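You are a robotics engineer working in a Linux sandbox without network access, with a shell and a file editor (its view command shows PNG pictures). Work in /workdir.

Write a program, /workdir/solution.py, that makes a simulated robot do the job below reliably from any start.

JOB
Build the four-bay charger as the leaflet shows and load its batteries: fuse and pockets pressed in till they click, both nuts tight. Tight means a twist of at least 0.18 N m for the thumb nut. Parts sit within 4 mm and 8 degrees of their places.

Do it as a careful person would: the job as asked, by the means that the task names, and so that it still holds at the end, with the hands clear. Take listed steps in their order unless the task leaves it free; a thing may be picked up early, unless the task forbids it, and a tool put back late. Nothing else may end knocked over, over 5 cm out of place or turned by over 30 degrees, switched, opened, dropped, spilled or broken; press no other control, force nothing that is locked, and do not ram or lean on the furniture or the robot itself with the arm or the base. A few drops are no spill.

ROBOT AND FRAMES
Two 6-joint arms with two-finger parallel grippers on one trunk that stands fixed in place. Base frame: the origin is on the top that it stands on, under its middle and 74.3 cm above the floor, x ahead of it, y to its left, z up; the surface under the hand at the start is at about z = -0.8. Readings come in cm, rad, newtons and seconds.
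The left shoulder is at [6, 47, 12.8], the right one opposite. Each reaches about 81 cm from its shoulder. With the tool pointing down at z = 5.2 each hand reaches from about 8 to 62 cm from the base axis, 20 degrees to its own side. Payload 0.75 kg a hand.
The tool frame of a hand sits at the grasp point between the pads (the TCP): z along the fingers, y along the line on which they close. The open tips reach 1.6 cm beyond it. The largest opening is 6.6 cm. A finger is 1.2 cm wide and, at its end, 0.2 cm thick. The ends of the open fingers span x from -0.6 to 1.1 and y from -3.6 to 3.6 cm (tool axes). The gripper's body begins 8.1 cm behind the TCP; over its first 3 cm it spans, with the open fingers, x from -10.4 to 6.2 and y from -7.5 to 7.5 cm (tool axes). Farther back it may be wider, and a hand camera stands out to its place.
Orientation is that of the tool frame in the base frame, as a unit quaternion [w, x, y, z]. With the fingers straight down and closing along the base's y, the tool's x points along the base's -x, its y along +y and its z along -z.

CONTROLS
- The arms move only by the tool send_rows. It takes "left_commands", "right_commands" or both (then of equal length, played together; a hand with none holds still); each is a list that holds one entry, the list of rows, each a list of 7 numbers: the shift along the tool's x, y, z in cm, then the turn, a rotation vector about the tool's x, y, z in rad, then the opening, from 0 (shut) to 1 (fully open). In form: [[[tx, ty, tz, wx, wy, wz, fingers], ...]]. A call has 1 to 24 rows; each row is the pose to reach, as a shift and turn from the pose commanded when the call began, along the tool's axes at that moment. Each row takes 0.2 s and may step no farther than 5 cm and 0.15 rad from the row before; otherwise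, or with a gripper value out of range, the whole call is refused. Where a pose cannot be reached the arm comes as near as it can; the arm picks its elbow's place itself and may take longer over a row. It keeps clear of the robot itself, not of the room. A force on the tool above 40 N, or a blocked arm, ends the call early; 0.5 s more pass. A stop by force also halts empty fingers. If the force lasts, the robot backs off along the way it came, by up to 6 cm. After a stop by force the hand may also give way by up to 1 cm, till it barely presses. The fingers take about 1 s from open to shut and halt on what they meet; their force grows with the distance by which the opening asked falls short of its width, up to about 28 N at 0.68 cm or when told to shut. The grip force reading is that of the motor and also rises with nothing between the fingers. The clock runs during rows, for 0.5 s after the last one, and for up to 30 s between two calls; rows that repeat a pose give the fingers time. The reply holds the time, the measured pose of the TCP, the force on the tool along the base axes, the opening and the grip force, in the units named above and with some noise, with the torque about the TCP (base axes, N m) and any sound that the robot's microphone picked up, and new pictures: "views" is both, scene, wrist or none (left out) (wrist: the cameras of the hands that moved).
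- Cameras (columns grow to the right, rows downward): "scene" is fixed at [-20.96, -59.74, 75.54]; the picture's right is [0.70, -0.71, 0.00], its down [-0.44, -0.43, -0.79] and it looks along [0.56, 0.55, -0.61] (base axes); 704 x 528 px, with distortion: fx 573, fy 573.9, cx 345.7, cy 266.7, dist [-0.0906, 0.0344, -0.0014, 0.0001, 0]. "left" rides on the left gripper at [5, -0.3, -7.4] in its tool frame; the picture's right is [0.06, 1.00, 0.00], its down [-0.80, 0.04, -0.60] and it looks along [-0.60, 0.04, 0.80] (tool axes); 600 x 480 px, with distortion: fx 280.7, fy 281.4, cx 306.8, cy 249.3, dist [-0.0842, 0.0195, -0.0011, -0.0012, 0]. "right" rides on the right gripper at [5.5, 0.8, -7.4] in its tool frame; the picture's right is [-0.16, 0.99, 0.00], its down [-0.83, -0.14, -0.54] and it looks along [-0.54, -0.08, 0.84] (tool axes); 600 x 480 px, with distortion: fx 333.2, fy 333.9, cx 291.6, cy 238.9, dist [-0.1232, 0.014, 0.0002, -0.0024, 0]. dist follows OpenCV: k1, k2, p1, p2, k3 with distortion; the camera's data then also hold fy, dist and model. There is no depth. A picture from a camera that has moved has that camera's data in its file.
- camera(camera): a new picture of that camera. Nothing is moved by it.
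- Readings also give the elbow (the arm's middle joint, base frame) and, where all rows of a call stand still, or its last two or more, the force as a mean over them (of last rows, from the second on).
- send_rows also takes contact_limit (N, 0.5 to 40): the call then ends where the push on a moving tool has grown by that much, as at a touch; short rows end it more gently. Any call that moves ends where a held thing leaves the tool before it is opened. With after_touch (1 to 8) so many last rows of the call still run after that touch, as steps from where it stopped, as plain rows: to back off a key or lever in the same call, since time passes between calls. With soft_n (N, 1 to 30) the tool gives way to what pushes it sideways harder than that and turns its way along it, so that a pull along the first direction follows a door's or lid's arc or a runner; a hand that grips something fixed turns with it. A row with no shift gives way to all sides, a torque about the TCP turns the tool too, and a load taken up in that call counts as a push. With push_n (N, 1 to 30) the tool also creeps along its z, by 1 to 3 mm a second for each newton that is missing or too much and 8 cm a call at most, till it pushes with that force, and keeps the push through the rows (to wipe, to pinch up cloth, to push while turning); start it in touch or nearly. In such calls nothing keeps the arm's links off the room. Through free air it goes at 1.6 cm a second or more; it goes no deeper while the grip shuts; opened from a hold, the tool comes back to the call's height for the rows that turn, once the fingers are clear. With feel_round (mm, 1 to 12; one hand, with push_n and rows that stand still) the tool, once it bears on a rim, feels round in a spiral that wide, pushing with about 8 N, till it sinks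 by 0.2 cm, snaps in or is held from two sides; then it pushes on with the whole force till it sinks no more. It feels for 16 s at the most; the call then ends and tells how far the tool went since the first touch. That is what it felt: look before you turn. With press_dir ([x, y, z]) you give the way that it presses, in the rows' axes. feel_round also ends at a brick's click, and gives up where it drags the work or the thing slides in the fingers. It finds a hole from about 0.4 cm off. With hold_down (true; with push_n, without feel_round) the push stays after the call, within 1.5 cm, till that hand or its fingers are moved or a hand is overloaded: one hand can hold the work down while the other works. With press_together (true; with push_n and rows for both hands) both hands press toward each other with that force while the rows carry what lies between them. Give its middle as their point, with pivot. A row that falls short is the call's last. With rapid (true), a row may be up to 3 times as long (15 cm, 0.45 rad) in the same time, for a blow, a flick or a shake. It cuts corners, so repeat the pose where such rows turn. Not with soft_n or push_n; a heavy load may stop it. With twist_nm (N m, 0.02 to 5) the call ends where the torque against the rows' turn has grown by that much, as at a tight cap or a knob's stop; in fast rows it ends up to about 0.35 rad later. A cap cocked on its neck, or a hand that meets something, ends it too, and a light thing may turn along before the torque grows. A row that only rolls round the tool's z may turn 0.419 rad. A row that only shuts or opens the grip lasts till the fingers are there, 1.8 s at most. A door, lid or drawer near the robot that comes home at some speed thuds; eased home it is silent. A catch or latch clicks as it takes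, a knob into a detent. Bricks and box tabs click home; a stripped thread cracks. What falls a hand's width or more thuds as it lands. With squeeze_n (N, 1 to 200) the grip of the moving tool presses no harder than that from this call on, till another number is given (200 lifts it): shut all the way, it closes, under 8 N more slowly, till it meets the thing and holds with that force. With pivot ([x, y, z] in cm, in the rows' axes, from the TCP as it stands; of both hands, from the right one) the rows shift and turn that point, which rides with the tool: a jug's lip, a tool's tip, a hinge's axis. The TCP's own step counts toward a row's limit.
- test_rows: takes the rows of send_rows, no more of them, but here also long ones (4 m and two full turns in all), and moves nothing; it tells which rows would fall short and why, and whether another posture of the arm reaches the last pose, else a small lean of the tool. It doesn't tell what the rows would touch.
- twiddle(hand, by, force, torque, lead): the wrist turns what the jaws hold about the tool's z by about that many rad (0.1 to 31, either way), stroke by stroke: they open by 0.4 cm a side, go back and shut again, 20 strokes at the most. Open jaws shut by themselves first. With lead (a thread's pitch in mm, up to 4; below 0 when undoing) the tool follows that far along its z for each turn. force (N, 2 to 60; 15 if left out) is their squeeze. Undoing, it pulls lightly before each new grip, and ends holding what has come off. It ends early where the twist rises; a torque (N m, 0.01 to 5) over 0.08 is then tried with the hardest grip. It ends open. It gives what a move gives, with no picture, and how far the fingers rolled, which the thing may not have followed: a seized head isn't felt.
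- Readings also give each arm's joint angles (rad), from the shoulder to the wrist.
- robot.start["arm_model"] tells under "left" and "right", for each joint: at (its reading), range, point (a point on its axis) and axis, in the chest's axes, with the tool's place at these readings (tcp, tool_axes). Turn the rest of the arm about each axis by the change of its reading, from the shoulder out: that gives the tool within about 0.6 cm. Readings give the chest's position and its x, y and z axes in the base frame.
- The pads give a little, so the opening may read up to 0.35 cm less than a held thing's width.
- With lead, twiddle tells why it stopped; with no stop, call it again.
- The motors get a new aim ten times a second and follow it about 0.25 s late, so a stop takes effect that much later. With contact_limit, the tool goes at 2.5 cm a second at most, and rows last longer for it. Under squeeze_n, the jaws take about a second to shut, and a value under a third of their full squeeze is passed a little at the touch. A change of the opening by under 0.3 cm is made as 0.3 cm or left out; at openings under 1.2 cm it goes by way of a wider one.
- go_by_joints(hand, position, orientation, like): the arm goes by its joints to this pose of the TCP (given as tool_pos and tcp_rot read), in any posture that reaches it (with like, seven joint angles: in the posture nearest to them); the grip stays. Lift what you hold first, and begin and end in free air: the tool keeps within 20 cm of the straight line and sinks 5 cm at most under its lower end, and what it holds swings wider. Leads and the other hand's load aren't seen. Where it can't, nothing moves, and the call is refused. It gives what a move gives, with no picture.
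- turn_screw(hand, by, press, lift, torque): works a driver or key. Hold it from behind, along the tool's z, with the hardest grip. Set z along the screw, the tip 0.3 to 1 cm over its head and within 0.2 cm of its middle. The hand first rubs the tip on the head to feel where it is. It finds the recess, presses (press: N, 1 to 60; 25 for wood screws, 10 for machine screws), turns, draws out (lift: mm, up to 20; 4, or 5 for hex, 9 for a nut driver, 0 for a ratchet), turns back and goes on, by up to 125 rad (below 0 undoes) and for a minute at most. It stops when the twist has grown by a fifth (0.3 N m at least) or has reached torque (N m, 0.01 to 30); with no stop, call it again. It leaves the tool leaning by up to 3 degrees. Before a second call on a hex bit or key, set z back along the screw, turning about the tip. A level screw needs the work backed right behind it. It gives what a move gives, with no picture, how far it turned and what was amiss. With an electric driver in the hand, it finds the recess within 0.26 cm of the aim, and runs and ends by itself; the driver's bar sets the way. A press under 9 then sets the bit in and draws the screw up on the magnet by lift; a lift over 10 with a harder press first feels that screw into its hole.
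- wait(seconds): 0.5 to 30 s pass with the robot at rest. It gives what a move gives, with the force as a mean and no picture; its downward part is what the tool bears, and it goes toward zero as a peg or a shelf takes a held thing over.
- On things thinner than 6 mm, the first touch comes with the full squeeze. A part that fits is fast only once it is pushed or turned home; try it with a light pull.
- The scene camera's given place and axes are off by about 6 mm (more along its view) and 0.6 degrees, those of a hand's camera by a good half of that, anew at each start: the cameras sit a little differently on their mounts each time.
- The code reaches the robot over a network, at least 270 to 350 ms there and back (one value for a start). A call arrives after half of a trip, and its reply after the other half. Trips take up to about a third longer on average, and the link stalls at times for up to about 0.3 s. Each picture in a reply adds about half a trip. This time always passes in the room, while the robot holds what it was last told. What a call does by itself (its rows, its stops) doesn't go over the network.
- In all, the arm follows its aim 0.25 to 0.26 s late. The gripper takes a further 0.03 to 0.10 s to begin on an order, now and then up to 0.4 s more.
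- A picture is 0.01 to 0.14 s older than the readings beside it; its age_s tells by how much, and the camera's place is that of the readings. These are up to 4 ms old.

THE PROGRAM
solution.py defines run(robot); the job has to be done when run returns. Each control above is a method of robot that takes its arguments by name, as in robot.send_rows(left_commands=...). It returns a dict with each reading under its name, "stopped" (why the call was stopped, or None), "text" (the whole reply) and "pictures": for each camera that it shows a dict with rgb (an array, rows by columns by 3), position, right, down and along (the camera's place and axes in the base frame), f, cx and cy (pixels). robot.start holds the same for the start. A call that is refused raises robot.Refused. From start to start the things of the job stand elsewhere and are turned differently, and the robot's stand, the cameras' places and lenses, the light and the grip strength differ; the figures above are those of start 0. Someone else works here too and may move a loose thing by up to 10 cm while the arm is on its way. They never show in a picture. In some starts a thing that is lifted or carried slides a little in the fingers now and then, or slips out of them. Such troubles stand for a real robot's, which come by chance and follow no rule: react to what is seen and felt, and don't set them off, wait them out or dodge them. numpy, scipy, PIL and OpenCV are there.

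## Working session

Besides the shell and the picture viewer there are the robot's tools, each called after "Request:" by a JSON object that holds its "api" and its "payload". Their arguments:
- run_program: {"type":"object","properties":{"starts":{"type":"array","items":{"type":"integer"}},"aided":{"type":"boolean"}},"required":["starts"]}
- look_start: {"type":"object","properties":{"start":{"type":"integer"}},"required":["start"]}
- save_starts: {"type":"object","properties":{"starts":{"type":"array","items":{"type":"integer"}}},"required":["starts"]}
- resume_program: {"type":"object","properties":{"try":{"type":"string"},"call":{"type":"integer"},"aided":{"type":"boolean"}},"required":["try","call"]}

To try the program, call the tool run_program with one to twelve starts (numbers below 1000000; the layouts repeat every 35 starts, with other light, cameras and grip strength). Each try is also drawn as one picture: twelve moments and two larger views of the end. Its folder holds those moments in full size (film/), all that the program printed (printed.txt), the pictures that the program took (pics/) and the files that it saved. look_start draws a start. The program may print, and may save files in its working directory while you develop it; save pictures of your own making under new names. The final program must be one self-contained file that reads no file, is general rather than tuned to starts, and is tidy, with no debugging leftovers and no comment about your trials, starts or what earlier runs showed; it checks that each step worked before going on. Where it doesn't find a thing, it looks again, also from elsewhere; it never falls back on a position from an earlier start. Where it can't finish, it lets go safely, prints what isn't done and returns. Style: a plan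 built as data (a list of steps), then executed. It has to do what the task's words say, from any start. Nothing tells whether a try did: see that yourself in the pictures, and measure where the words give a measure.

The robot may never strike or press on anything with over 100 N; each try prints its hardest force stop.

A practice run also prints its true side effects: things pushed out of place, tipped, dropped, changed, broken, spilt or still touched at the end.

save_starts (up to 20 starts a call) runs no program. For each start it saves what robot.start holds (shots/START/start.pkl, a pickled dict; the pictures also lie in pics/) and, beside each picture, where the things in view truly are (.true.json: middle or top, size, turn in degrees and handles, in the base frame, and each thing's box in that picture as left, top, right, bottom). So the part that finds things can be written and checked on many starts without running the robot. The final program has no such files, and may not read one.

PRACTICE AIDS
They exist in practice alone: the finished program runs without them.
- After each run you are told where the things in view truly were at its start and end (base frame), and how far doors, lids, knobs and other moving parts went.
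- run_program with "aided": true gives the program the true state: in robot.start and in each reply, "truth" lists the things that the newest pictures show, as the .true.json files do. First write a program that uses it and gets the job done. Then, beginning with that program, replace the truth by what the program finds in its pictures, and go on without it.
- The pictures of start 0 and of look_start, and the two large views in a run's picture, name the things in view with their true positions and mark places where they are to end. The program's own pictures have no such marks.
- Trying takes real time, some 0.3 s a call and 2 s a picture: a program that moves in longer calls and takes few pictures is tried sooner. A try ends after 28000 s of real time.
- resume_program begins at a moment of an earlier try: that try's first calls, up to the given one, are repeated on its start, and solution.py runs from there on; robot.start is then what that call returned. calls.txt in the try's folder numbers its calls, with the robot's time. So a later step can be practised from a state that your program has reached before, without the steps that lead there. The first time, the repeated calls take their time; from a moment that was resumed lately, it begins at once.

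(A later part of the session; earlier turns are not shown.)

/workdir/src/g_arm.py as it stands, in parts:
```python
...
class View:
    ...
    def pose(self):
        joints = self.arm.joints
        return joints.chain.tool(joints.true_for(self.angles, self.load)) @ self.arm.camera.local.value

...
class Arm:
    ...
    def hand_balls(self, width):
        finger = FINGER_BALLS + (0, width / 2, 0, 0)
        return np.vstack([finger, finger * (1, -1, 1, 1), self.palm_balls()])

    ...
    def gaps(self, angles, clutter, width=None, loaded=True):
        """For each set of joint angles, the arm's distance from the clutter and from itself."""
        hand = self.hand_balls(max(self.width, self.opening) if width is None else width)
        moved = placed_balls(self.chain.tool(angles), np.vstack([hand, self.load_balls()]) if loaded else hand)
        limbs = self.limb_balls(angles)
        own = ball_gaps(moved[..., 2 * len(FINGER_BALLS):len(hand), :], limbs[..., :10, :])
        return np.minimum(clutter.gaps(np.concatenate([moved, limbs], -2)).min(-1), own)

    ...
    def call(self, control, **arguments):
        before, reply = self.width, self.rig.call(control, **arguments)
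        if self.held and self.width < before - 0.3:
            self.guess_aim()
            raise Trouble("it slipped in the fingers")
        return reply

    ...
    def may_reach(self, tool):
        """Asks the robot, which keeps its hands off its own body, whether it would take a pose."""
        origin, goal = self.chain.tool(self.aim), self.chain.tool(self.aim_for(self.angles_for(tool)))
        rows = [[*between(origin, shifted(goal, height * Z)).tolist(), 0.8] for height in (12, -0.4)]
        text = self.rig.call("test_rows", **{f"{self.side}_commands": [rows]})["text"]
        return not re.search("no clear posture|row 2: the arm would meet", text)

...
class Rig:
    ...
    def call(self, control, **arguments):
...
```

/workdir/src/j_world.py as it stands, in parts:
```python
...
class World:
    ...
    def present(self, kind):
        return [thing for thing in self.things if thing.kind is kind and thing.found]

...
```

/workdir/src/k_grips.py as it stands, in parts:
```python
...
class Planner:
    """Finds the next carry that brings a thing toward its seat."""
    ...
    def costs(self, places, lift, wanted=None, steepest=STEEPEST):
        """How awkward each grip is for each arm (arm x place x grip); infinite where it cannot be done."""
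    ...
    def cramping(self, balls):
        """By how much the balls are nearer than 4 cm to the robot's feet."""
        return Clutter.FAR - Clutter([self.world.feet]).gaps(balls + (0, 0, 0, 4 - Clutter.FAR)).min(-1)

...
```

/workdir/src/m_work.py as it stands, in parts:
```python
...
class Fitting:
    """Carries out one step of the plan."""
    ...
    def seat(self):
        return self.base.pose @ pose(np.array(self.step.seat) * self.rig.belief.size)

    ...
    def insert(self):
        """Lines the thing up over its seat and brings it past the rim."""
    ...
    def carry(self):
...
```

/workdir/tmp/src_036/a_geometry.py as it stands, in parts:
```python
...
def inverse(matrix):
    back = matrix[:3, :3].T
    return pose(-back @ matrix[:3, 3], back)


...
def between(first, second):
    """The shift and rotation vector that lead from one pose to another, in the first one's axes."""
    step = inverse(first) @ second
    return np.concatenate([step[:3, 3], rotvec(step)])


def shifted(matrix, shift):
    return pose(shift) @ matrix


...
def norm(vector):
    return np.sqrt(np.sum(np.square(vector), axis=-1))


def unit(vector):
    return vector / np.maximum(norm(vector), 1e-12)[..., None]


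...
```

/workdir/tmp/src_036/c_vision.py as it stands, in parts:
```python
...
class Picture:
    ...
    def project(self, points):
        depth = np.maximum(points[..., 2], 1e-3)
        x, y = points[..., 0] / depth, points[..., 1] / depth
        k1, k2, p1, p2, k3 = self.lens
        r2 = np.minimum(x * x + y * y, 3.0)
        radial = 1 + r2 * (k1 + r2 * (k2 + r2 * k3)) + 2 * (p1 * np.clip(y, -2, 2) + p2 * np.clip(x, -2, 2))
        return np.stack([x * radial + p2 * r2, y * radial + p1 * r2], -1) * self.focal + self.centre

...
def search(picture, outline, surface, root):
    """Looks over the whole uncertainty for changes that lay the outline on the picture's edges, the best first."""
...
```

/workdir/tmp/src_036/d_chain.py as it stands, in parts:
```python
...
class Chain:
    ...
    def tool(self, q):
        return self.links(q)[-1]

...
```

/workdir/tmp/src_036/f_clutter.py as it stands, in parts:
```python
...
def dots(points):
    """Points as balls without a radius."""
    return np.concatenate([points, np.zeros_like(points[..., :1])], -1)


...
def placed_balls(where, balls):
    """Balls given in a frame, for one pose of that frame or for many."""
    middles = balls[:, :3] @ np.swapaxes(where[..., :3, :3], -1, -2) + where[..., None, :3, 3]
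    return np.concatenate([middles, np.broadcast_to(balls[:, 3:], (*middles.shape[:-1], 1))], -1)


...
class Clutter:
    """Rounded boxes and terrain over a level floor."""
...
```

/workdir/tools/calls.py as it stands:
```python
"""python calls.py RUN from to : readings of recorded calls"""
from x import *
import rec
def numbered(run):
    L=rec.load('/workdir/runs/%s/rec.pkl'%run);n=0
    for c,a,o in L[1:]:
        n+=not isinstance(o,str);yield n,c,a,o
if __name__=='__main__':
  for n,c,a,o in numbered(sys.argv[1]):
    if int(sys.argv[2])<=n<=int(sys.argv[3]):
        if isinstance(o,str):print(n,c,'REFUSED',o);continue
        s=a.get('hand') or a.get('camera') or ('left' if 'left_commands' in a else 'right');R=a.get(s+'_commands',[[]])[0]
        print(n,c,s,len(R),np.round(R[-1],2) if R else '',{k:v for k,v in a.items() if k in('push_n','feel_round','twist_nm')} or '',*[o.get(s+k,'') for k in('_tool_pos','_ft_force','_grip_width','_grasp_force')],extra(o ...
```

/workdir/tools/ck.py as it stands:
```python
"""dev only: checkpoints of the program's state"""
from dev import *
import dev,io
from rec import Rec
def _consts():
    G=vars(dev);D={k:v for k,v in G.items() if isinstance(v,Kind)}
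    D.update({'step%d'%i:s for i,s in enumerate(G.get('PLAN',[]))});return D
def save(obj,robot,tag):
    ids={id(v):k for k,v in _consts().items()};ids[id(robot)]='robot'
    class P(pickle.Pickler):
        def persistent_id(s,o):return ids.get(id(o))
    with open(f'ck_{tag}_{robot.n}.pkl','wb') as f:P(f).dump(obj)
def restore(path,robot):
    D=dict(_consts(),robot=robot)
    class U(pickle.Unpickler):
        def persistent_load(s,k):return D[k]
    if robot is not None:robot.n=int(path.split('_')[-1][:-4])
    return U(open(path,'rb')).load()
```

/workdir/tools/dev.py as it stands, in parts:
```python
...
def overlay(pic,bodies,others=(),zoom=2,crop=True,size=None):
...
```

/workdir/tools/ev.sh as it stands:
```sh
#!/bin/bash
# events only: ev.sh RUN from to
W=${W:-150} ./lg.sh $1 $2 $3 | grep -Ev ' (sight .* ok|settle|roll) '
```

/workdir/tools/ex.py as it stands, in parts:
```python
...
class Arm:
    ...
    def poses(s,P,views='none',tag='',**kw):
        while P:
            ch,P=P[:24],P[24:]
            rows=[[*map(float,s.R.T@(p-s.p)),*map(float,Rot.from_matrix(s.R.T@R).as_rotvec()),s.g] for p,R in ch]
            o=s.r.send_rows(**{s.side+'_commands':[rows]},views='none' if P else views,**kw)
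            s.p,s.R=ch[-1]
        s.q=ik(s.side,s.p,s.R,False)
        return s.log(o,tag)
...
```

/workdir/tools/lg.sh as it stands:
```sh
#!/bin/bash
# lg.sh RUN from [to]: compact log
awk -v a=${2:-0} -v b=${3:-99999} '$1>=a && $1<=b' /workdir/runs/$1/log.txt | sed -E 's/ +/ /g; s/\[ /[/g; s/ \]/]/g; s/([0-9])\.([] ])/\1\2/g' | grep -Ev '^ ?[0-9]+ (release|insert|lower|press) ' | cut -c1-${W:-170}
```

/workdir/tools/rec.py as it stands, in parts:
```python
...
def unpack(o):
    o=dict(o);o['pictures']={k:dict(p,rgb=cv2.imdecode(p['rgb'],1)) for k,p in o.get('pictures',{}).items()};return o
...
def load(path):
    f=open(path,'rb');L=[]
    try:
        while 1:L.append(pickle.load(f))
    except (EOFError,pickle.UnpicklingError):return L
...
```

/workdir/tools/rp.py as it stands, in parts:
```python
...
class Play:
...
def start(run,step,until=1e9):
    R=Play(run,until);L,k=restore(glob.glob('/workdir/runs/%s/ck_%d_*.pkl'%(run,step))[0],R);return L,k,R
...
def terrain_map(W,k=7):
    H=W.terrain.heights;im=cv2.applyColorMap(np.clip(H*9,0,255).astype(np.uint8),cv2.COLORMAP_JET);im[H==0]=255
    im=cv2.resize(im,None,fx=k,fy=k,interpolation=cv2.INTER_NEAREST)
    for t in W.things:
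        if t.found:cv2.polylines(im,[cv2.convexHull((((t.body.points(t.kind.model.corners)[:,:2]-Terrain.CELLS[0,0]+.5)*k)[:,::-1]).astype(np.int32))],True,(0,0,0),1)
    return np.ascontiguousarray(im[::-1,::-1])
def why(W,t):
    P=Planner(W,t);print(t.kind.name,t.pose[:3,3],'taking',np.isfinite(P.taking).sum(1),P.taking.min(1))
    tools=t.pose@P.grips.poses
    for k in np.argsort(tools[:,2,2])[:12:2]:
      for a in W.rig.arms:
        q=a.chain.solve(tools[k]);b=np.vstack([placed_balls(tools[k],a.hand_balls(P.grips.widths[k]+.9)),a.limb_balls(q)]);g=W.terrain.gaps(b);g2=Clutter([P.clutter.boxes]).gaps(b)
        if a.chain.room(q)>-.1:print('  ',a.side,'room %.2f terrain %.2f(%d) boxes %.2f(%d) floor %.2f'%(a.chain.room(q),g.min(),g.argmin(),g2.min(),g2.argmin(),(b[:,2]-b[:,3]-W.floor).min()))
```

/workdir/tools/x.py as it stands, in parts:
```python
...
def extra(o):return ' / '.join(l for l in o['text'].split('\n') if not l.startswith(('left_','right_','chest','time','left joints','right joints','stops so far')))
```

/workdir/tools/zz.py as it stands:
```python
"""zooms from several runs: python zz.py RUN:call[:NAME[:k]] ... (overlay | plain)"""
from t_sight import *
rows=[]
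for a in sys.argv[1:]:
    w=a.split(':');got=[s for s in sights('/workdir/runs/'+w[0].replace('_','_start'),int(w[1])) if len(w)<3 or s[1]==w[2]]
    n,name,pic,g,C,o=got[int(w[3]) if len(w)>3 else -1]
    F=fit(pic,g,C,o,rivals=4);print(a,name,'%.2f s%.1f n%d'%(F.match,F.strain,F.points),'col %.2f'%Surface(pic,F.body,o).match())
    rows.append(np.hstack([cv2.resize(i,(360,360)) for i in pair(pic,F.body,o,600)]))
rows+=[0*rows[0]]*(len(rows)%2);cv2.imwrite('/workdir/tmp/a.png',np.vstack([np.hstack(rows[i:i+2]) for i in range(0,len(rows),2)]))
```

```bash
cd /workdir/tools; export OMP_NUM_THREADS=1; cat > ../tmp/q.py <<'F'
import sys;sys.path.insert(0,'/workdir/tools')
from rp import *
L,k,R=start('037_start12',10);W=L.world
t=[t for t in W.present(NUT) if not t.fitted][0]
why(W,t)
F=Fitting(L,PLAN[10]);P=Planner(W,t);s=P.costs(F.seat@t.kind.twins,F.rim+3.8,steepest=4*DEG);print(np.isfinite(s).sum((1,2)),s.min((1,2)))
for a in (0,1):
  for g in np.argsort(P.taking[a])[:40:4]:
    T=t.pose@P.grips.poses[g];print(a,P.taking[a,g].round(1),T[:3,2].round(2),P.cramping(placed_balls(T,W.rig.arms[a].hand_balls(FULL_OPENING))))
cv2.imwrite('/workdir/tmp/a.png',terrain_map(W,5))
F
python ../tmp/q.py; W=160 ./ev.sh 037_start12 440 602 | head -30; grep -c . ../runs/037_start12/calls.txt; python - <<'F'
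from calls import *
for n,m,a,o in numbered('037_start12'):
    if m=='test_rows':print(n,str(o if isinstance(o,str) else rec.unpack(o)['text'])[:330].replace('\n',' | '))
F
```

```text
nut [ 15.76 -35.39   0.04] taking [0 0] [inf inf]
   right room 0.36 terrain 0.27(64) boxes -0.90(2) floor 0.97
   right room 0.21 terrain 0.71(20) boxes -1.65(62) floor 1.00
   right room 0.36 terrain 0.74(64) boxes -0.87(2) floor 0.97
   right room 0.35 terrain 1.45(23) boxes -1.26(1) floor 0.65
   right room 0.21 terrain 0.60(20) boxes -1.66(62) floor 0.65
   right room 0.35 terrain 0.64(64) boxes -1.22(2) floor 0.63
[264 264] [1.49 1.45]
0 inf [-0.03 -0.01 -1.  ] 3.218975
0 inf [-0.03 -0.01 -1.  ] 3.9112203
0 inf [-0.14  0.06 -0.99] 4.5948176
0 inf [-0.03  0.25 -0.97] 3.994915
0 inf [-0.26 -0.13 -0.96] 3.8668003
0 inf [-0.36  0.19 -0.91] 4.4360685
0 inf [-0.02  0.49 -0.87] 5.806389
0 inf [-0.47 -0.25 -0.85] 3.836286
0 inf [-0.55  0.31 -0.78] 4.448557
0 inf [-0.01  0.7  -0.71] 7.2559395
1 inf [-0.03 -0.01 -1.  ] 3.218975
1 inf [-0.03 -0.01 -1.  ] 3.9112203
1 inf [-0.14  0.06 -0.99] 4.5948176
1 inf [-0.03  0.25 -0.97] 3.994915
1 inf [-0.26 -0.13 -0.96] 3.8668003
1 inf [-0.36  0.19 -0.91] 4.4360685
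1 inf [-0.02  0.49 -0.87] 5.806389
1 inf [-0.47 -0.25 -0.85] 3.836286
1 inf [-0.55  0.31 -0.78] 4.448557
1 inf [-0.01  0.7  -0.71] 7.2559395
 442 CARRY nut left final from [12 -8] tilt 0 0 w2.30 cost 4.5
 450 grasp [0.6 0 2.1 -0 0.2 -0] w2.21
 460 sight l stud FAIL 0.00 n0 s0.0 [0 0 0 0 0 0] 
 468 dip 0.84 [-0.1 -0.6 12.5 -0.2 -0.1 -0.1] F[0 0 1] w2.21
 469 dip 0.35 0.08 [-0.2 -0.1 8.2 -0.4 0.4 0.2] F[-1 0 0] w2.21
 471 sight r stud FAIL 0.00 n0 s0.0 [0 0 0 0 0 0] 
 471 sight l stud FAIL 0.00 n0 s0.0 [0 0 0 0 0 0] 
 549 >> send_rows stopped in row 8 (left hand): the torque grew by the amount asked; the commanded pose is now the measured one
 565 tighten 0.33 
 565 screw [0 0 0 -0 -0 -0] F[2 -1 1] w2.21
 570 check [0.5 -0.1 0.5 0 -2.3 -0.5] F[0 -1 -3] w4.32
 570 STEP 10
 570 !! The nut: no grip brings it to its seat.
 570 !! The nut: no grip brings it to its seat.
 570 !! The nut: no grip brings it to its seat.
 586 search 0.80 [16 -35 1] [-0 0 1] T[-2 -2 -2] t0 | 0.80 [16 -35 1] [0 0 1] T[-2 -2 -2] t0
 586 !! The nut: no grip brings it to its seat.
 586 !! The nut: no grip brings it to its seat.
 586 !! The nut: no grip brings it to its seat.
 602 search 0.83 [16 -35 1] [0 0 1] T[-4 -2 -1] t0 | 0.81 [16 -35 1] [-0 0 1] T[-4 -2 -1] t0
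 602 STEP 11
 602 CARRY pocket left via [20 47] from [18 22] tilt 38 52 w3.38 cost 12.3
1048
215 every row is in reach
222 left hand would fall short: row 2 (row 2: the arm would meet the robot's body; short by 4.1 cm and 0.0 rad; no clear posture reaches the last pose from here; it does with the tool turned by [0.419, 0.297, 0.035] rad about the base axes)
223 left hand would fall short: row 2 (row 2: the arm would meet the robot's body; short by 3.6 cm and 0.0 rad; no clear posture reaches the last pose from here; it does with the tool turned by [0.209, 0.157, 0.017] rad about the base axes)
224 left hand would fall short: row 2 (row 2: the arm would meet the robot's body; short by 2.7 cm and 0.0 rad; no clear posture reaches the last pose from here; it does with the tool turned by [0.209, 0.157, 0.052] rad about the base axes)
225 left hand would fall short: row 2 (row 2: the arm would meet the robot's body; short by 1.9 cm and 0.0 rad; no clear posture reaches the last pose from here; it does with the tool turned by [0.209, 0.157, 0.052] rad about the base axes)
226 left hand would fall short: row 2 (row 2: the arm would meet the robot's body; short by 2.4 cm and 0.0 rad; no clear posture reaches the last pose from here; it does with the tool turned by [0.209, 0.157, 0.017] rad about the base axes)
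227 every row is in reach
250 every row is in reach
441 left hand would fall short: row 1, 2 (row 1: the arm would meet the other arm; short by 9.2 cm and 0.087 rad; no clear posture reaches the last pose from here)
442 left hand would fall short: row 1, 2 (row 1: the arm would meet the other arm; short by 12.6 cm and 0.559 rad; no clear posture reaches the last pose from here)
```

```bash
cd /workdir/tools; grep -n "ARM_FOOT\|^TRUNK\|FINGER_BALLS\|PALM_BALLS" -A2 ../src/b_models.py | head -40; cat z.py | head -20; ls ../runs/037_start12/ | grep -v '^o_' | head -40; ls ../runs/037_start12/pics | sed -n '1,3p'; grep -n "camera" ../runs/037_start12/calls.txt | awk -F: '$1>570 && $1<605' | head -20
```

```text
146:FINGER_BALLS = finger_balls()
147:PALM_BALLS = np.array([(0, y, -8.7, 2.2) for y in (-5.7, -2.9, 0, 2.9, 5.7)]
148-                      + [(-1.5, 0, -11.2, 3.3), (-5.5, 0, -11.5, 2.6), (-8.2, -1, -11.9, 2.8), (-8.2, 1, -11.9, 2.8),
149-                         (3.3, 0, -9.0, 1.8)])
--
151:ARM_FOOT = [(-5.0, 0, 31, 21, -1, 1.0), (0, 0, 14, 14, 0, 9), (0, 0, 10, 10, 0, 15), (-12, 0, 14, 11, 0, 6)]
152:TRUNK = [(0, 0, 10, 7, -1, 4), (0, 0, 7, 10, -1, 4), (-1, 0, 8, 7, 0, 13), (-8, 0, 14, 6, 0, 30), (-20, 0, 26, 14, 0, 90)]
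153-
154-
"""zoom: python z.py RUN call[:NAME] ..."""
from t_sight import *
ims=[];want=[a.split(':') for a in sys.argv[2:]]
for n,name,pic,g,C,o in sights('/workdir/runs/'+sys.argv[1]):
    if any(int(w[0])==n and (len(w)<2 or w[1]==name) for w in want):
        F=fit(pic,g,C,o,rivals=4);G=fit(pic,F.body,C,o,rivals=4);ims+=pair(pic,F.body,o,600)
        print(n,name,'%.2f s%.1f'%(F.match,F.strain),between(g.pose,F.body.pose)*[10,10,10,57,57,57],'col %.2f'%Surface(pic,F.body,o).match(),'| %.2f'%G.match,between(F.body.pose,G.body.pose)*[10,10,10,57,57,57])
strip(ims,int(os.environ.get('H',450)))
calls.txt
ck_0_94.pkl
ck_10_570.pkl
ck_11_602.pkl
ck_12_653.pkl
ck_13_710.pkl
ck_14_774.pkl
ck_15_828.pkl
ck_16_863.pkl
ck_17_894.pkl
ck_18_924.pkl
ck_19_1044.pkl
ck_1_122.pkl
ck_2_156.pkl
ck_3_184.pkl
ck_4_214.pkl
ck_5_249.pkl
ck_6_279.pkl
ck_7_314.pkl
ck_8_390.pkl
ck_9_422.pkl
ck_hunt_1004.pkl
ck_hunt_586.pkl
ck_hunt_602.pkl
ck_hunt_949.pkl
film
film.png
log.txt
pics
printed.txt
rec.pkl
sights.pkl
solution.py
000_left.json
000_left.png
000_right.json
574:574 1133.5 s camera
576:576 1136.0 s camera
578:578 1139.5 s camera
580:580 1143.0 s camera
582:582 1148.5 s camera
584:584 1151.2 s camera
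586:586 1156.2 s camera
589:589 1174.9 s camera
592:592 1179.3 s camera
594:594 1181.8 s camera
596:596 1185.3 s camera
598:598 1188.2 s camera
600:600 1191.9 s camera
602:602 1195.6 s camera
```

View /workdir/tmp/a.png

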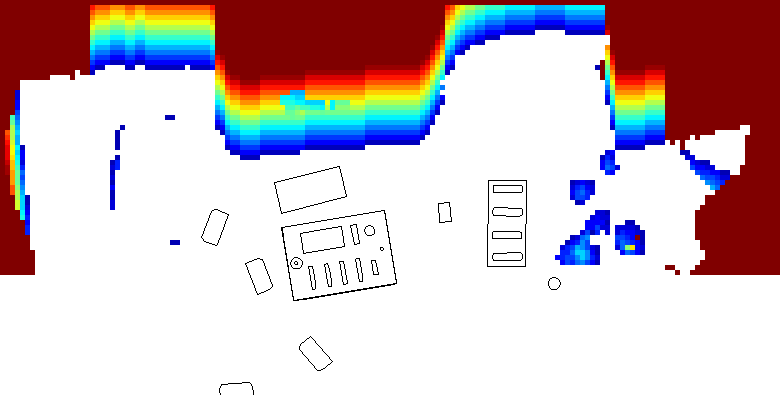

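```bash
cd /workdir/tools; export OMP_NUM_THREADS=1; cat > ../tmp/q.py <<'F'
import sys;sys.path.insert(0,'/workdir/tools')
from rp import *
R=Play('037_start12')
W,t,V,spots,TR=restore('/workdir/runs/037_start12/ck_hunt_586.pkl',R)
ims=[]
for v in V[:6]:
    im=overlay(v.picture,[],v.fingers,1,False)
    for b in W.feet[len(TRUNK)+len(ARM_FOOT):][:2]:
        c=np.array([b[:3]+b[3:6]*s for s in [(-1,-1,1),(1,-1,1),(1,1,1),(-1,1,1),(-1,-1,1)]])
        pts=np.concatenate([np.linspace(p,q,60) for p,q in zip(c,c[1:])]);pc=carry(inverse(v.pose),pts);pc=pc[(pc[:,2]>3)&(norm(pc[:,:2])<1.2*pc[:,2])]
        for p in v.picture.project(pc):cv2.circle(im,tuple(int(x) for x in p[:2]),1,(0,0,255),-1)
    ims.append(im)
cv2.imwrite('/workdir/tmp/a.png',np.vstack([np.hstack(ims[:3]),np.hstack(ims[3:])]))
F
python ../tmp/q.py
```

```text
(no output)
```

View /workdir/tmp/a.png

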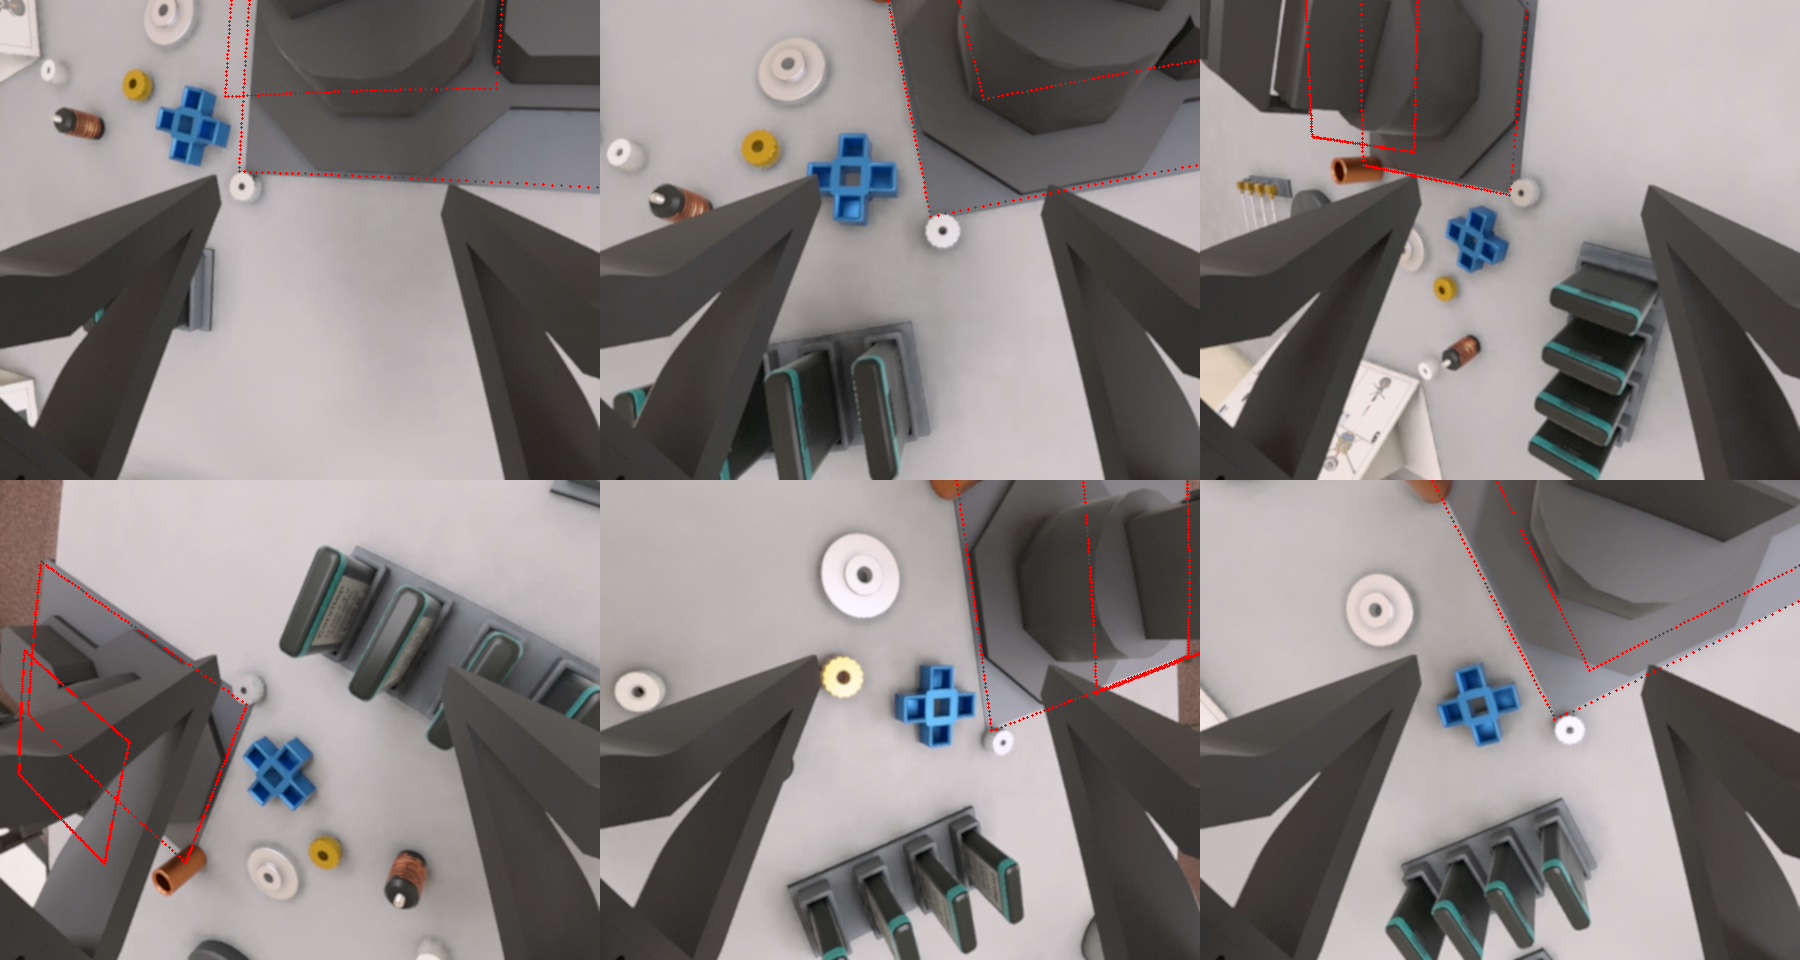

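```bash
cd /workdir/tools; export OMP_NUM_THREADS=1; ls ../shots | tr '\n' ' '; ls ../runs | tr '\n' ' '; cat > ../tmp/q.py <<'F'
import sys;sys.path.insert(0,'/workdir/tools')
from rp import *
L,k,R=start('037_start12',10);W=L.world
C=Clutter([W.feet]);Clutter.FAR=9;C=Clutter([W.feet])
seen=set()
for d in sorted(glob.glob('/workdir/runs/0[01][019]_start*/rec.pkl')):
    s=int(d.split('start')[1].split('/')[0])
    if s in seen:continue
    T={}
    for e in rec.load(d):
        o=e[2]
        if isinstance(o,dict):
            for t in o.get('truth',[]):T[(t['name'],tuple(np.round(t['centre'][:2])))]=t
    if not T:continue
    seen.add(s);out=[]
    for (n,_),t in T.items():
        if any(w in n for w in('thumb nut','pocket','fuse','fan','supply','capac')):
            g=C.gaps(dots(np.array([t['centre']])*[1,1,0]))[0]
            if g<5.5:out.append('%s %s %.1f'%(n,np.round(t['centre'][:2]),g))
    print(s,out)
F
python ../tmp/q.py; sed -n 120,154p ../src/b_models.py
```

```text
0 1 10 11 12 13 14 15 16 17 18 19 2 3 4 5 6 7 8 9 002_start1 004_start7 005_start10 005_start2 005_start4 005_start5 006_start11 006_start3 006_start5 006_start9 007_start2 007_start4 007_start7 008_start2 008_start4 009_start0 009_start1 009_start2 009_start3 010_start10 010_start11 010_start4 010_start5 010_start6 010_start7 010_start8 010_start9 011_start12 011_start13 011_start16 011_start18 012_start16 013_start16 014_start16 015_start16 016_start1 016_start10 016_start16 016_start3 017_start1 017_start10 017_start16 017_start3 018_start10 019_start10 020_start10 021_start10 022_start10 023_start10 024_start10 025_start10 026_start10 027_start10 028_start10 029_start10 030_start10 031_start10 032_start10 033_start10 034_start10 035_start1 035_start2 035_start3 035_start4 036_start5 036_start6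 036_start7 036_start8 037_start12 037_start14 037_start6 037_start9 0 ['capacitor [6. 6.] 3.3']
1 []
2 []
3 []
10 []
11 []
4 []
5 []
6 []
7 []
8 ['cooling fan [ 11. -33.] 3.7']
9 ['thumb nut [  3. -33.] 3.6']
12 ['power supply [12. 33.] 3.2', 'thumb nut [ 16. -35.] 1.4']
13 ['capacitor [ 18. -33.] 3.5']
16 []
18 []
FUSE = Kind("fuse", fuse_solids(), [(0, 0, 0.4, 2.2, 0, 1.2), (0, 0, 0.9, 2.9, 1.2, 3.4)])
NUT = Kind("nut", nut_solids(DULL), twins=12, look=nut_solids(BLACK))
POCKET = Kind("pocket", pocket_solids())
PACK = Kind("pack", pack_solids(), twins=1, mass=0.08)
CARD_RACK = Kind("card rack", rack_solids(13.6, 6.32, 3.6, (0.7, 4.6), 0.45, 1.6))
PACK_RACK = Kind("pack rack", pack_rack_solids(()), look=pack_rack_solids(SLOTS))
HOLDER = Kind("fuse holder", rack_solids(2.4, 3.9, 0, (0.5, 2.3), 0.4, 1.6, slots=1))

FULL_OPENING = 6.6
FINGER_TIP = 1.65
FINGER_OUTLINE = [(-0.21, 0, FINGER_TIP), (0.78, 0, FINGER_TIP), (-0.21, 0.16, FINGER_TIP), (0.78, 0.16, FINGER_TIP),
                  (3.0, 0.6, -5), (-2.6, 0.67, -5), (2.2, 3.1, -5), (-2.6, 3.1, -5), (-2.6, 0.8, -8), (-2.6, 3, -8)]
FINGERS = {side: Model([Solid(np.array(FINGER_OUTLINE) * (1, side, 1), BLACK, False)]) for side in (-1, 1)}


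def finger_balls():
    """Balls (x, y, z, radius) that fill the finger on the tool's +y side when the grip is shut."""
    balls = []
    for back in (0.1, 0.5, 1.0, 1.7, 2.6, 3.7, 5.1, 6.7, 8.4):
        radius = min(0.08 + 0.175 * back, 1.25)
        first, last = max(-0.21 - 0.36 * back, -2.4), min(0.78 + 0.29 * back, 2.9)
        balls += [(x, 0.1 * back + radius, FINGER_TIP - back, radius)
                  for x in np.linspace(first + 0.7 * radius, last - 0.7 * radius, 3)]
    return np.array(balls)


FINGER_BALLS = finger_balls()
PALM_BALLS = np.array([(0, y, -8.7, 2.2) for y in (-5.7, -2.9, 0, 2.9, 5.7)]
                      + [(-1.5, 0, -11.2, 3.3), (-5.5, 0, -11.5, 2.6), (-8.2, -1, -11.9, 2.8), (-8.2, 1, -11.9, 2.8),
                         (3.3, 0, -9.0, 1.8)])
# The robot's own feet as boxes (x, y, length, width, bottom, top): about a shoulder, and about the trunk.
ARM_FOOT = [(-5.0, 0, 31, 21, -1, 1.0), (0, 0, 14, 14, 0, 9), (0, 0, 10, 10, 0, 15), (-12, 0, 14, 11, 0, 6)]
TRUNK = [(0, 0, 10, 7, -1, 4), (0, 0, 7, 10, -1, 4), (-1, 0, 8, 7, 0, 13), (-8, 0, 14, 6, 0, 30), (-20, 0, 26, 14, 0, 90)]
```

```bash
cd /workdir; cat > solution.py <<'F'
import os;os.environ['OMP_NUM_THREADS']='1'
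import sys;sys.path.insert(0,'/workdir/tools')
from x import *
def run(robot):
    rig=Rig(robot);W=World(rig);a=rig.arms[1]
    def ask(tool,op):
        o=a.chain.tool(a.joints.read)
        t=rig.call("test_rows",right_commands=[[[*between(o,shifted(tool,h*Z)).tolist(),op] for h in(12,0)]])["text"]
        return t
    ok=lambda t:not re.search("no clear posture|row 2: the arm would meet",t)
    def T(p,yaw,lean=0,ax=X):return pose(np.array(p,float),rot(ax*lean*DEG)@rot(Z*yaw*DEG)@rot(Y*math.pi))@pose(-1.65*Z)
    def bis(fn,lo,hi):
        if not ok(fn(hi)):return 99
        for _ in range(5):
            m=(lo+hi)/2
            if ok(fn(m)):hi=m
            else:lo=m
        return round(hi,2)
    for op in(.5,1.):
      for yaw in(0,90,-90):
        print('op',op,'yaw',yaw,'tip height over edge',[bis(lambda z:ask(T((16,y,z),yaw),op),-1,7) for y in(-36.5,-35.1)],
          'y at z',[bis(lambda y:ask(T((14,y,z),yaw),op),-38,-28) for z in(0,)])
    for lean in(20,40,60):
      for yaw in(90,-90):
        print('lean',lean,'yaw',yaw,[bis(lambda z:ask(T((16.2,-35.1,z),yaw,-lean),.5),-1,7)])
    for yaw in(30,45,60,75,-105,-120,-135,-150):
        print('yaw',yaw,[bis(lambda z:ask(T((16.2,-35.1,z),yaw,-l,unit(np.array([1,-1,0.]))),.5),-1,7) for l in(0,20)])
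F
```

```text
(no output)
```

Request:
{"api": "run_program", "payload": {"starts": [12], "aided": true}}

```text
start 12: the program ran to its end; ended at 69 s after 225 calls; force stops 0; side effects: none; picture: runs/038_start12/film.png
truly, at the start (base frame, cm): charger chassis middle [22.0, 6.9, 3.6], turned -85.0 degrees; power supply middle [12.1, 33.3, 1.6], turned -141.0 degrees; circuit card middle [33.1, 19.0, 2.5], turned 104.0 degrees; circuit card middle [33.9, 15.6, 2.5], turned 104.0 degrees; circuit card middle [34.8, 12.1, 2.5], turned 106.0 degrees; circuit card middle [34.4, 9.7, 2.5], turned 101.0 degrees; cooling fan middle [19.1, -8.0, 1.9], turned -21.0 degrees; capacitor middle [9.4, -8.5, 1.6], turned 67.0 degrees; charger cover middle [36.3, 43.5, 3.7], turned 173.0 degrees; training pack middle [25.8, -25.7, 4.2], turned 90.0 degrees; training pack middle [30.3, -25.7, 4.2], turned 90.0 degrees; training pack middle [34.9, -25.7, 4.2], turned 90.0 degrees; fuse middle [30.0, -6.7, 0.3], turned 149.0 degrees; thumb nut middle [35.5, -16.2, 0.7], turned -18.0 degrees; battery pocket middle [1.6, 12.8, 1.1], turned 42.0 degrees; battery pocket middle [26.7, 33.0, 1.1], turned -21.0 degrees
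truly, at the end (base frame, cm): charger chassis middle [22.0, 6.9, 3.6], turned -85.0 degrees; power supply middle [12.1, 33.3, 1.6], turned -141.0 degrees; circuit card middle [33.1, 19.0, 2.5], turned 104.0 degrees; circuit card middle [33.9, 15.6, 2.5], turned 104.0 degrees; circuit card middle [34.8, 12.1, 2.5], turned 106.0 degrees; circuit card middle [34.4, 9.7, 2.5], turned 101.0 degrees; cooling fan middle [19.1, -8.0, 1.9], turned -21.0 degrees; capacitor middle [9.4, -8.5, 1.6], turned 67.0 degrees; charger cover middle [36.3, 43.5, 3.7], turned 173.0 degrees; training pack middle [25.8, -25.7, 4.2], turned 90.0 degrees; training pack middle [30.3, -25.7, 4.2], turned 90.0 degrees; training pack middle [34.9, -25.7, 4.2], turned 90.0 degrees; fuse middle [30.0, -6.7, 0.3], turned 149.0 degrees; thumb nut middle [35.5, -16.2, 0.7], turned -18.0 degrees; battery pocket middle [1.6, 12.8, 1.1], turned 42.0 degrees; battery pocket middle [26.7, 33.0, 1.1], turned -21.0 degrees
op 0.5 yaw 0 tip height over edge [99, 6.0] y at z [-31.44]
op 0.5 yaw 90 tip height over edge [5.75, 2.0] y at z [-34.25]
op 0.5 yaw -90 tip height over edge [5.25, 2.0] y at z [-34.56]
op 1.0 yaw 0 tip height over edge [99, 6.0] y at z [-31.44]
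op 1.0 yaw 90 tip height over edge [5.75, 2.0] y at z [-34.25]
op 1.0 yaw -90 tip height over edge [5.25, 2.0] y at z [-34.56]
lean 20 yaw 90 [-0.75]
lean 20 yaw -90 [-0.75]
lean 40 yaw 90 [-0.75]
lean 40 yaw -90 [-0.75]
lean 60 yaw 90 [-0.75]
lean 60 yaw -90 [-0.75]
yaw 30 [-0.5, -0.75]
yaw 45 [-0.5, -0.75]
yaw 60 [-0.5, -0.75]
yaw 75 [-0.5, -0.75]
yaw -105 [-0.75, -0.75]
yaw -120 [0.0, -0.75]
yaw -135 [0.75, 99]
yaw -150 [0.5, -0.75]
```

```bash
cd /workdir/tools; W=170 ./lg.sh 037_start14 684 712; echo; W=170 ./lg.sh 037_start12 924 1044 | grep -v "sight . chassis ok\|sight . cover ok\|settle" | head -70; grep -h -B1 "push (30" ../runs/03[3-7]*/log.txt | grep -c "snap";  grep -h "push (30" ../runs/03[3-7]*/log.txt | wc -l
```

```text
 684 sight l cover ok 0.64 n228 s0.3 [-0 0 0 0 -0 -0] T[2 1 -1] t0
 686 dip 0.54 
 688 roll 3.0 tw 0.05 [-2 8 0] 2.37 [-0.8 0.7 -0.9 -0.3 0.4 142.2] 
 691 sight l cover ok 0.67 n220 s0.7 [0 -0 -0 -0 0 -0] T[2 0 -1] t0
 693 dip 0.58 
 695 roll 3.0 tw 0.19 [-1 -6 1] 2.39 [2.1 0.5 3.5 -0.1 -0.1 141.9] 
 698 sight l cover ok 0.56 n319 s2.8 [-0 -0 -0 0 0 -0] T[2 1 -1] t0
 699 !! The nut: the fingers came down on something.

 924 sight l pack ok 0.84 n257 s1.0 [-0.7 -0 -0.3 -0.4 0.5 0.3] T[1 -3 3] t0
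 924 sight r pack ok 0.85 n431 s1.8 [-0.4 -0.4 0.1 -0.5 0.3 -0.4] T[1 -3 3] t0
 924 check [-2 -0.7 0.8 -0.8 0.9 -0.1] F[-4 -9 -4] w3.42
 924 STEP 18
 924 CARRY pack right final from [30 -26] tilt 1 0 w1.44 cost 3.2
 927 sight r pack ok 0.76 n394 s3.3 [-3.3 -0.4 -2.4 -0.3 -0.3 0] T[-2 -7 -2] t0
 930 grasp [-0.7 0 1.2 0 -0.1 0] w1.41
 932 sight r pack ok 0.63 n298 s1.2 [-0.5 0.4 1.4 0.5 2.4 -0.4] T[-2 -6 0] t0
 933 >> send_rows stopped in row 4 (right hand): the held thing left the tool; the commanded pose is now the measured one
 933 !! The pack: it slipped in the fingers.
 949 search 0.65 [26 -26 3] [0 -1 -0] T[-5 -3 -1] t90 | 0.65 [26 -26 3] [0 -1 -0] T[-5 -3 -1] t90
 949 CARRY pack right via [23 -7] from [30 -26] tilt 1 0 w5.82 cost 33.5
 951 sight r pack ok 0.55 n439 s1.4 [0 -0.2 -2 0.7 -0.6 -0.2] T[-3 -4 -1] t90
 954 grasp [-0.5 0 0.3 0 -0.1 -0] w5.82
 956 sight r pack ok 0.48 n591 s0.8 [0.1 -0.9 0.2 1 0.1 -0.2] T[-4 -2 1] t90
 959 sight r pack ok 0.48 n598 s0.6 [0.1 -0.3 0.1 -0.1 -0.2 -0.1] T[-1 -4 1] t91
 962 dip 0.32 [0.9 -1.3 -0.2 -0.1 -0.4 -0.3] F[-1 -2 11] w5.82
 965 CARRY pack right via [17 -18] from [23 -7] tilt 22 68 w5.82 cost 14.7
 968 sight r pack ok 0.55 n799 s0.9 [-0.2 -0.6 -0.5 -0.2 0.1 -0.1] T[-1 -3 1] t90
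 971 grasp [1 0 -0.1 -0 0.3 0] w5.82
 973 sight r pack ok 0.50 n627 s1.8 [0 -5.9 2.3 -7.6 -0.1 0.1] T[-2 -4 2] t90
 977 sight r pack ok 0.53 n615 s0.5 [0 -1.6 0.2 -1.8 -0 0.1] T[-1 -2 3] t7
 980 dip 0.44 [-0.2 0.5 3.4 1.1 0.1 0.3] F[0 -7 17] w5.82
 981 dip 0.30 [-0.2 1 3.1 1.9 0.1 0.4] F[-3 -8 24] w5.82
 984 CARRY pack right final from [17 -18] tilt 15 15 w1.44 cost 3.5
 988 sight r pack FAIL 0.18 n473 s2.6 [0 0 0 0 0 0] T[33 -7 30] t90
 988 !! The pack: it is not where it was.
1004 search 0.71 [13 -17 1] [-0 1 0] T[-2 -1 0] t90 | 0.71 [13 -17 1] [-0 1 -0] T[-2 -1 0] t90
1004 CARRY pack right via [14 -27] from [17 -18] tilt 37 52 w5.82 cost 13.6
1006 sight r pack ok 0.79 n464 s1.8 [-1.3 0.9 -2.1 -1 -0 0.3] T[0 -1 1] t90
1010 grasp [-0.5 -0 0.6 0 -0.3 0] w5.82
1012 sight r pack ok 0.67 n369 s0.3 [-0.1 1 0.2 0.3 0.1 0.1] T[-1 -1 2] t90
1015 sight r pack ok 0.69 n368 s0.4 [0 -0.2 -0.1 -0 -0.1 0] T[-2 -1 1] t1
1018 dip 0.19 [0.7 -0 0.9 -0.4 0.2 -0.1] F[1 1 13] w5.82
1021 CARRY pack right final from [14 -27] tilt 7 8 w1.44 cost 3.4
1023 sight r pack ok 0.72 n405 s1.9 [1.6 -0.5 -0.4 -0 -0.6 0] T[-2 -2 0] t0
1026 grasp [1 0 0.8 -0 0.3 0] w1.41
1028 sight r pack ok 0.54 n280 s0.8 [-0.7 0.8 -0.4 0.8 0.8 -0.7] T[-2 -2 -1] t0
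1030 sight r pack ok 0.65 n276 s2.1 [-1 0.8 2.1 0.4 0.6 0.2] T[1 -2 3] t0
1032 sight l pack ok 0.81 n246 s3.7 [0.9 -0.7 1.2 -0.7 -1.1 0.2] T[1 -2 4] t0
1035 sight l pack ok 0.73 n234 s2.4 [0.3 -0.1 -0.5 -0.1 0.3 -0.2] T[1 -2 3] t1
1035 sight r pack ok 0.67 n290 s1.7 [-0.4 -0 -0.1 -0.1 0.1 0.3] T[1 -2 3] t1
1036 dip 1.29 [0.4 0.7 15.8 -0.1 0.1 0.3] F[-1 -1 0] w1.41
1038 sight l pack ok 0.77 n172 s1.6 [0.3 -0.1 0.2 -0.1 -0.2 -0.1] T[1 -2 2] t0
1038 sight r pack ok 0.68 n282 s1.1 [-0.4 0 -0.2 -0.1 0.2 0.1] T[1 -2 2] t0
1044 sight l pack ok 0.84 n235 s1.7 [0.5 -0.2 -1.4 0.9 0.4 0.2] T[0 -3 1] t0
1044 sight r pack ok 0.83 n447 s2.5 [-1.2 0.4 1.1 -1 0.2 -0.3] T[1 -2 2] t0
1044 check [-1.4 0.3 0.9 -0.2 0.6 0.2] F[0 1 -3] w3.42
22
24
```

```bash
cd /workdir/tools; W=170 ./lg.sh 037_start14 625 740 | grep -v "sight . cover ok\|settle" | head -60; python calls.py 037_start14 689 700; grep -B3 -A3 "push (30" ../runs/03[3-7]*/log.txt | awk '/snap/{s=NR} /push \(30/{if(NR-s>1)print}' | cut -c1-200
```

```text
 626 roll 3.0 tw 0.02 [0 1 4] 2.39 [0.3 -0.1 0.1 0.1 0 143.2] 
 631 dip 0.42 
 633 roll 3.0 tw 0.03 [-1 8 3] 2.35 [-1.4 0.8 -1.6 -0.9 0.3 143.2] 
 639 roll 3.0 tw 0.03 [0 -3 0] 2.35 [0.9 0.3 0 0 -0.1 143.4] 
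 644 dip 0.48 
 646 roll 3.0 tw 0.05 [1 -3 7] 2.42 [0.2 -0.1 1.3 -0.1 0 143] 
 651 dip 0.59 
 653 roll 3.0 tw 0.05 [0 5 1] 2.39 [0.6 -0.1 -0.1 -0.5 -0.1 143.2] 
 658 dip 0.45 
 660 roll 3.0 tw -0.00 [0 -1 -0] 2.35 [1.8 -0.1 1.1 0.2 -0.1 143.3] 
 665 dip 0.43 
 667 roll 3.0 tw 0.02 [1 -0 0] 2.39 [1.3 -0.7 2.2 0.2 -0.3 142.8] 
 672 dip 0.48 
 674 roll 3.0 tw 0.02 [0 5 2] 2.42 [-0.4 0.2 -1.1 -0.3 0.2 142.6] 
 679 dip 0.50 
 681 roll 3.0 tw 0.04 [1 -2 0] 2.35 [1.2 -0.6 1.4 0.2 -0.5 142.8] 
 686 dip 0.54 
 688 roll 3.0 tw 0.05 [-2 8 0] 2.37 [-0.8 0.7 -0.9 -0.3 0.4 142.2] 
 693 dip 0.58 
 695 roll 3.0 tw 0.19 [-1 -6 1] 2.39 [2.1 0.5 3.5 -0.1 -0.1 141.9] 
 699 !! The nut: the fingers came down on something.
 717 work seen in 7 T[2 2 -1] t0
 718 CARRY nut right final from [10 0] tilt 0 0 w2.45 cost 10.1
 722 sight r nut ok 0.76 n220 s0.9 [0.1 0.1 -0.6 0.2 0.3 0.1] T[2 2 -2] t0
 725 grasp [0.1 0 0.7 0 -0.1 0] w2.35
 731 >> send_rows stopped in row 3 (right hand): the torque grew by the amount asked; the commanded pose is now the measured one
 731 roll 3.0 tw -0.20 [-0 0 0] 2.35 [-1.5 -1 1.2 -0.2 0.6 -134.5] 
689 send_rows left 2 [0.   0.   0.   0.   0.   0.   0.58]  [8.88, -0.05, 8.37] [-0.3, 0.3, 0.8] 3.86 0.0 
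690 send_rows left 12 [ 0.    0.    0.    0.    0.   -3.    0.58]  [8.9, -0.08, 8.3] [-0.3, 1.0, 1.2] 3.86 0.0 
691 camera left 0       
692 send_rows left 1 [-0.16  0.3  -1.4   0.02  0.02  0.    0.58]  [8.91, -0.05, 8.87] [1.5, -8.2, -1.1] 3.86 0.0 
693 send_rows left 4 [-0.22  0.03  1.86 -0.02 -0.03 -0.    0.58]  [8.87, 0.21, 8.27] [0.5, -1.1, 2.9] 3.86 0.0 
694 send_rows left 2 [0. 0. 0. 0. 0. 0. 0.]  [8.96, 0.29, 7.97] [-0.5, 4.7, -0.2] 2.42 33.5 
695 send_rows left 13 [0. 0. 0. 0. 0. 3. 0.] {'twist_nm': 0.12} [8.68, -0.05, 7.95] [-0.9, -5.5, 1.3] 2.39 33.3 
696 send_rows left 2 [0.   0.   0.   0.   0.   0.   0.58]  [8.7, 0.06, 7.92] [-0.1, -2.7, 1.5] 3.91 0.0 
697 send_rows left 12 [ 0.    0.    0.   -0.   -0.   -3.    0.58]  [5.71, 0.49, 7.89] [-6.2, 4.7, 9.2] 3.82 0.1 
698 camera left 0       
699 send_rows left 9 [ 0.11 -0.73 -2.34  0.03  0.05 -0.01  0.58]  [7.06, -0.1, 8.93] [-5.4, -7.0, -3.9] 3.84 0.0 
700 send_rows left 9 [ 1.22  2.27 -6.53 -0.    0.02  0.06  0.58]  [7.31, 0.11, 15.39] [0.9, -0.7, -3.2] 3.91 0.0 
../runs/033_start10/log.txt: 946    push (30,) {} [-1.5 -0.9 -4.7  0.1  0.8  0.2] F[ 1  1 -1] w2.34
../runs/035_start2/log.txt: 386    push (30,) {} [-0.2  0.6 -0.4  0.4  0.   0.4] F[-2 -2 -3] w0.74
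```

```bash
cd /workdir/tools; python - <<'F'
from calls import *
for n,m,a,o in numbered('037_start14'):
    if n in(688,690,695,696,697,699,700):
        o=rec.unpack(o);print(n,o['left_joint angles'],o['left_wrist_torque'],o['right_tool_pos'],o['stopped'],extra(o),o['time'])
    if n in(691,698,702,704):
        o=rec.unpack(o);print(n,[(t['name'],t['centre'],t['yaw']) for t in o.get('truth',[]) if t['name'] in('charger chassis','thumb nut')])
F
python zz.py 037_14:691 037_14:698; python - <<'F'
import cv2,numpy as np
cv2.imwrite('/workdir/tmp/a.png',np.hstack([cv2.imread('/workdir/runs/037_start14/o_%04d_l_cove.jpg'%n) for n in(691,698)]))
F
```

```text
688 [1.487, 0.454, 0.0, 1.415, 0.056, 1.285, -0.422] [0.15, 0.01, 0.05] [-2.84, -11.94, 17.27] None  1428.6
690 [1.487, 0.456, 0.0, 1.415, 0.056, 1.272, 2.555] [0.16, 0.03, -0.06] [-2.84, -11.94, 17.27] None  1433.4
691 [('charger chassis', [18.2, -0.2, 3.6], -179.0), ('thumb nut', [8.9, -0.4, 7.0], -29.0), ('thumb nut', [27.5, 0.0, 7.0], 64.0)]
695 [1.492, 0.461, 0.0, 1.421, 0.052, 1.267, -0.415] [-0.18, 0.08, 0.19] [-2.84, -11.94, 17.27] None  1443.5
696 [1.492, 0.461, 0.0, 1.421, 0.049, 1.272, -0.433] [-0.12, 0.04, 0.03] [-2.84, -11.94, 17.27] None  1444.9
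697 [1.548, 0.459, 0.0, 1.426, 0.072, 1.292, 2.438] [-0.05, 0.4, -1.04] [-2.84, -11.94, 17.27] None  1448.2
698 [('charger chassis', [18.6, -0.1, 3.6], -179.0), ('thumb nut', [9.4, -0.2, 7.0], 165.0), ('thumb nut', [27.9, 0.1, 6.9], 64.0)]
699 [1.524, 0.436, 0.0, 1.428, 0.063, 1.262, 2.557] [0.09, 0.13, -0.11] [-2.84, -11.94, 17.27] None  1451.8
700 [1.52, 0.374, 0.0, 1.306, 0.056, 1.433, 2.562] [-0.17, 0.06, -0.01] [-2.84, -11.94, 17.27] None  1454.5
702 [('charger chassis', [18.7, 0.0, 3.6], -179.0), ('thumb nut', [9.4, -0.1, 7.0], 168.0), ('thumb nut', [28.0, 0.1, 7.0], 63.0)]
704 [('charger chassis', [18.7, 0.0, 3.6], -179.0), ('thumb nut', [9.4, -0.1, 7.0], 168.0), ('thumb nut', [28.0, 0.1, 7.0], 63.0)]
037_14:691 COVER 0.67 s0.7 n220 col 0.89
037_14:698 COVER 0.56 s2.8 n319 col 0.83
```

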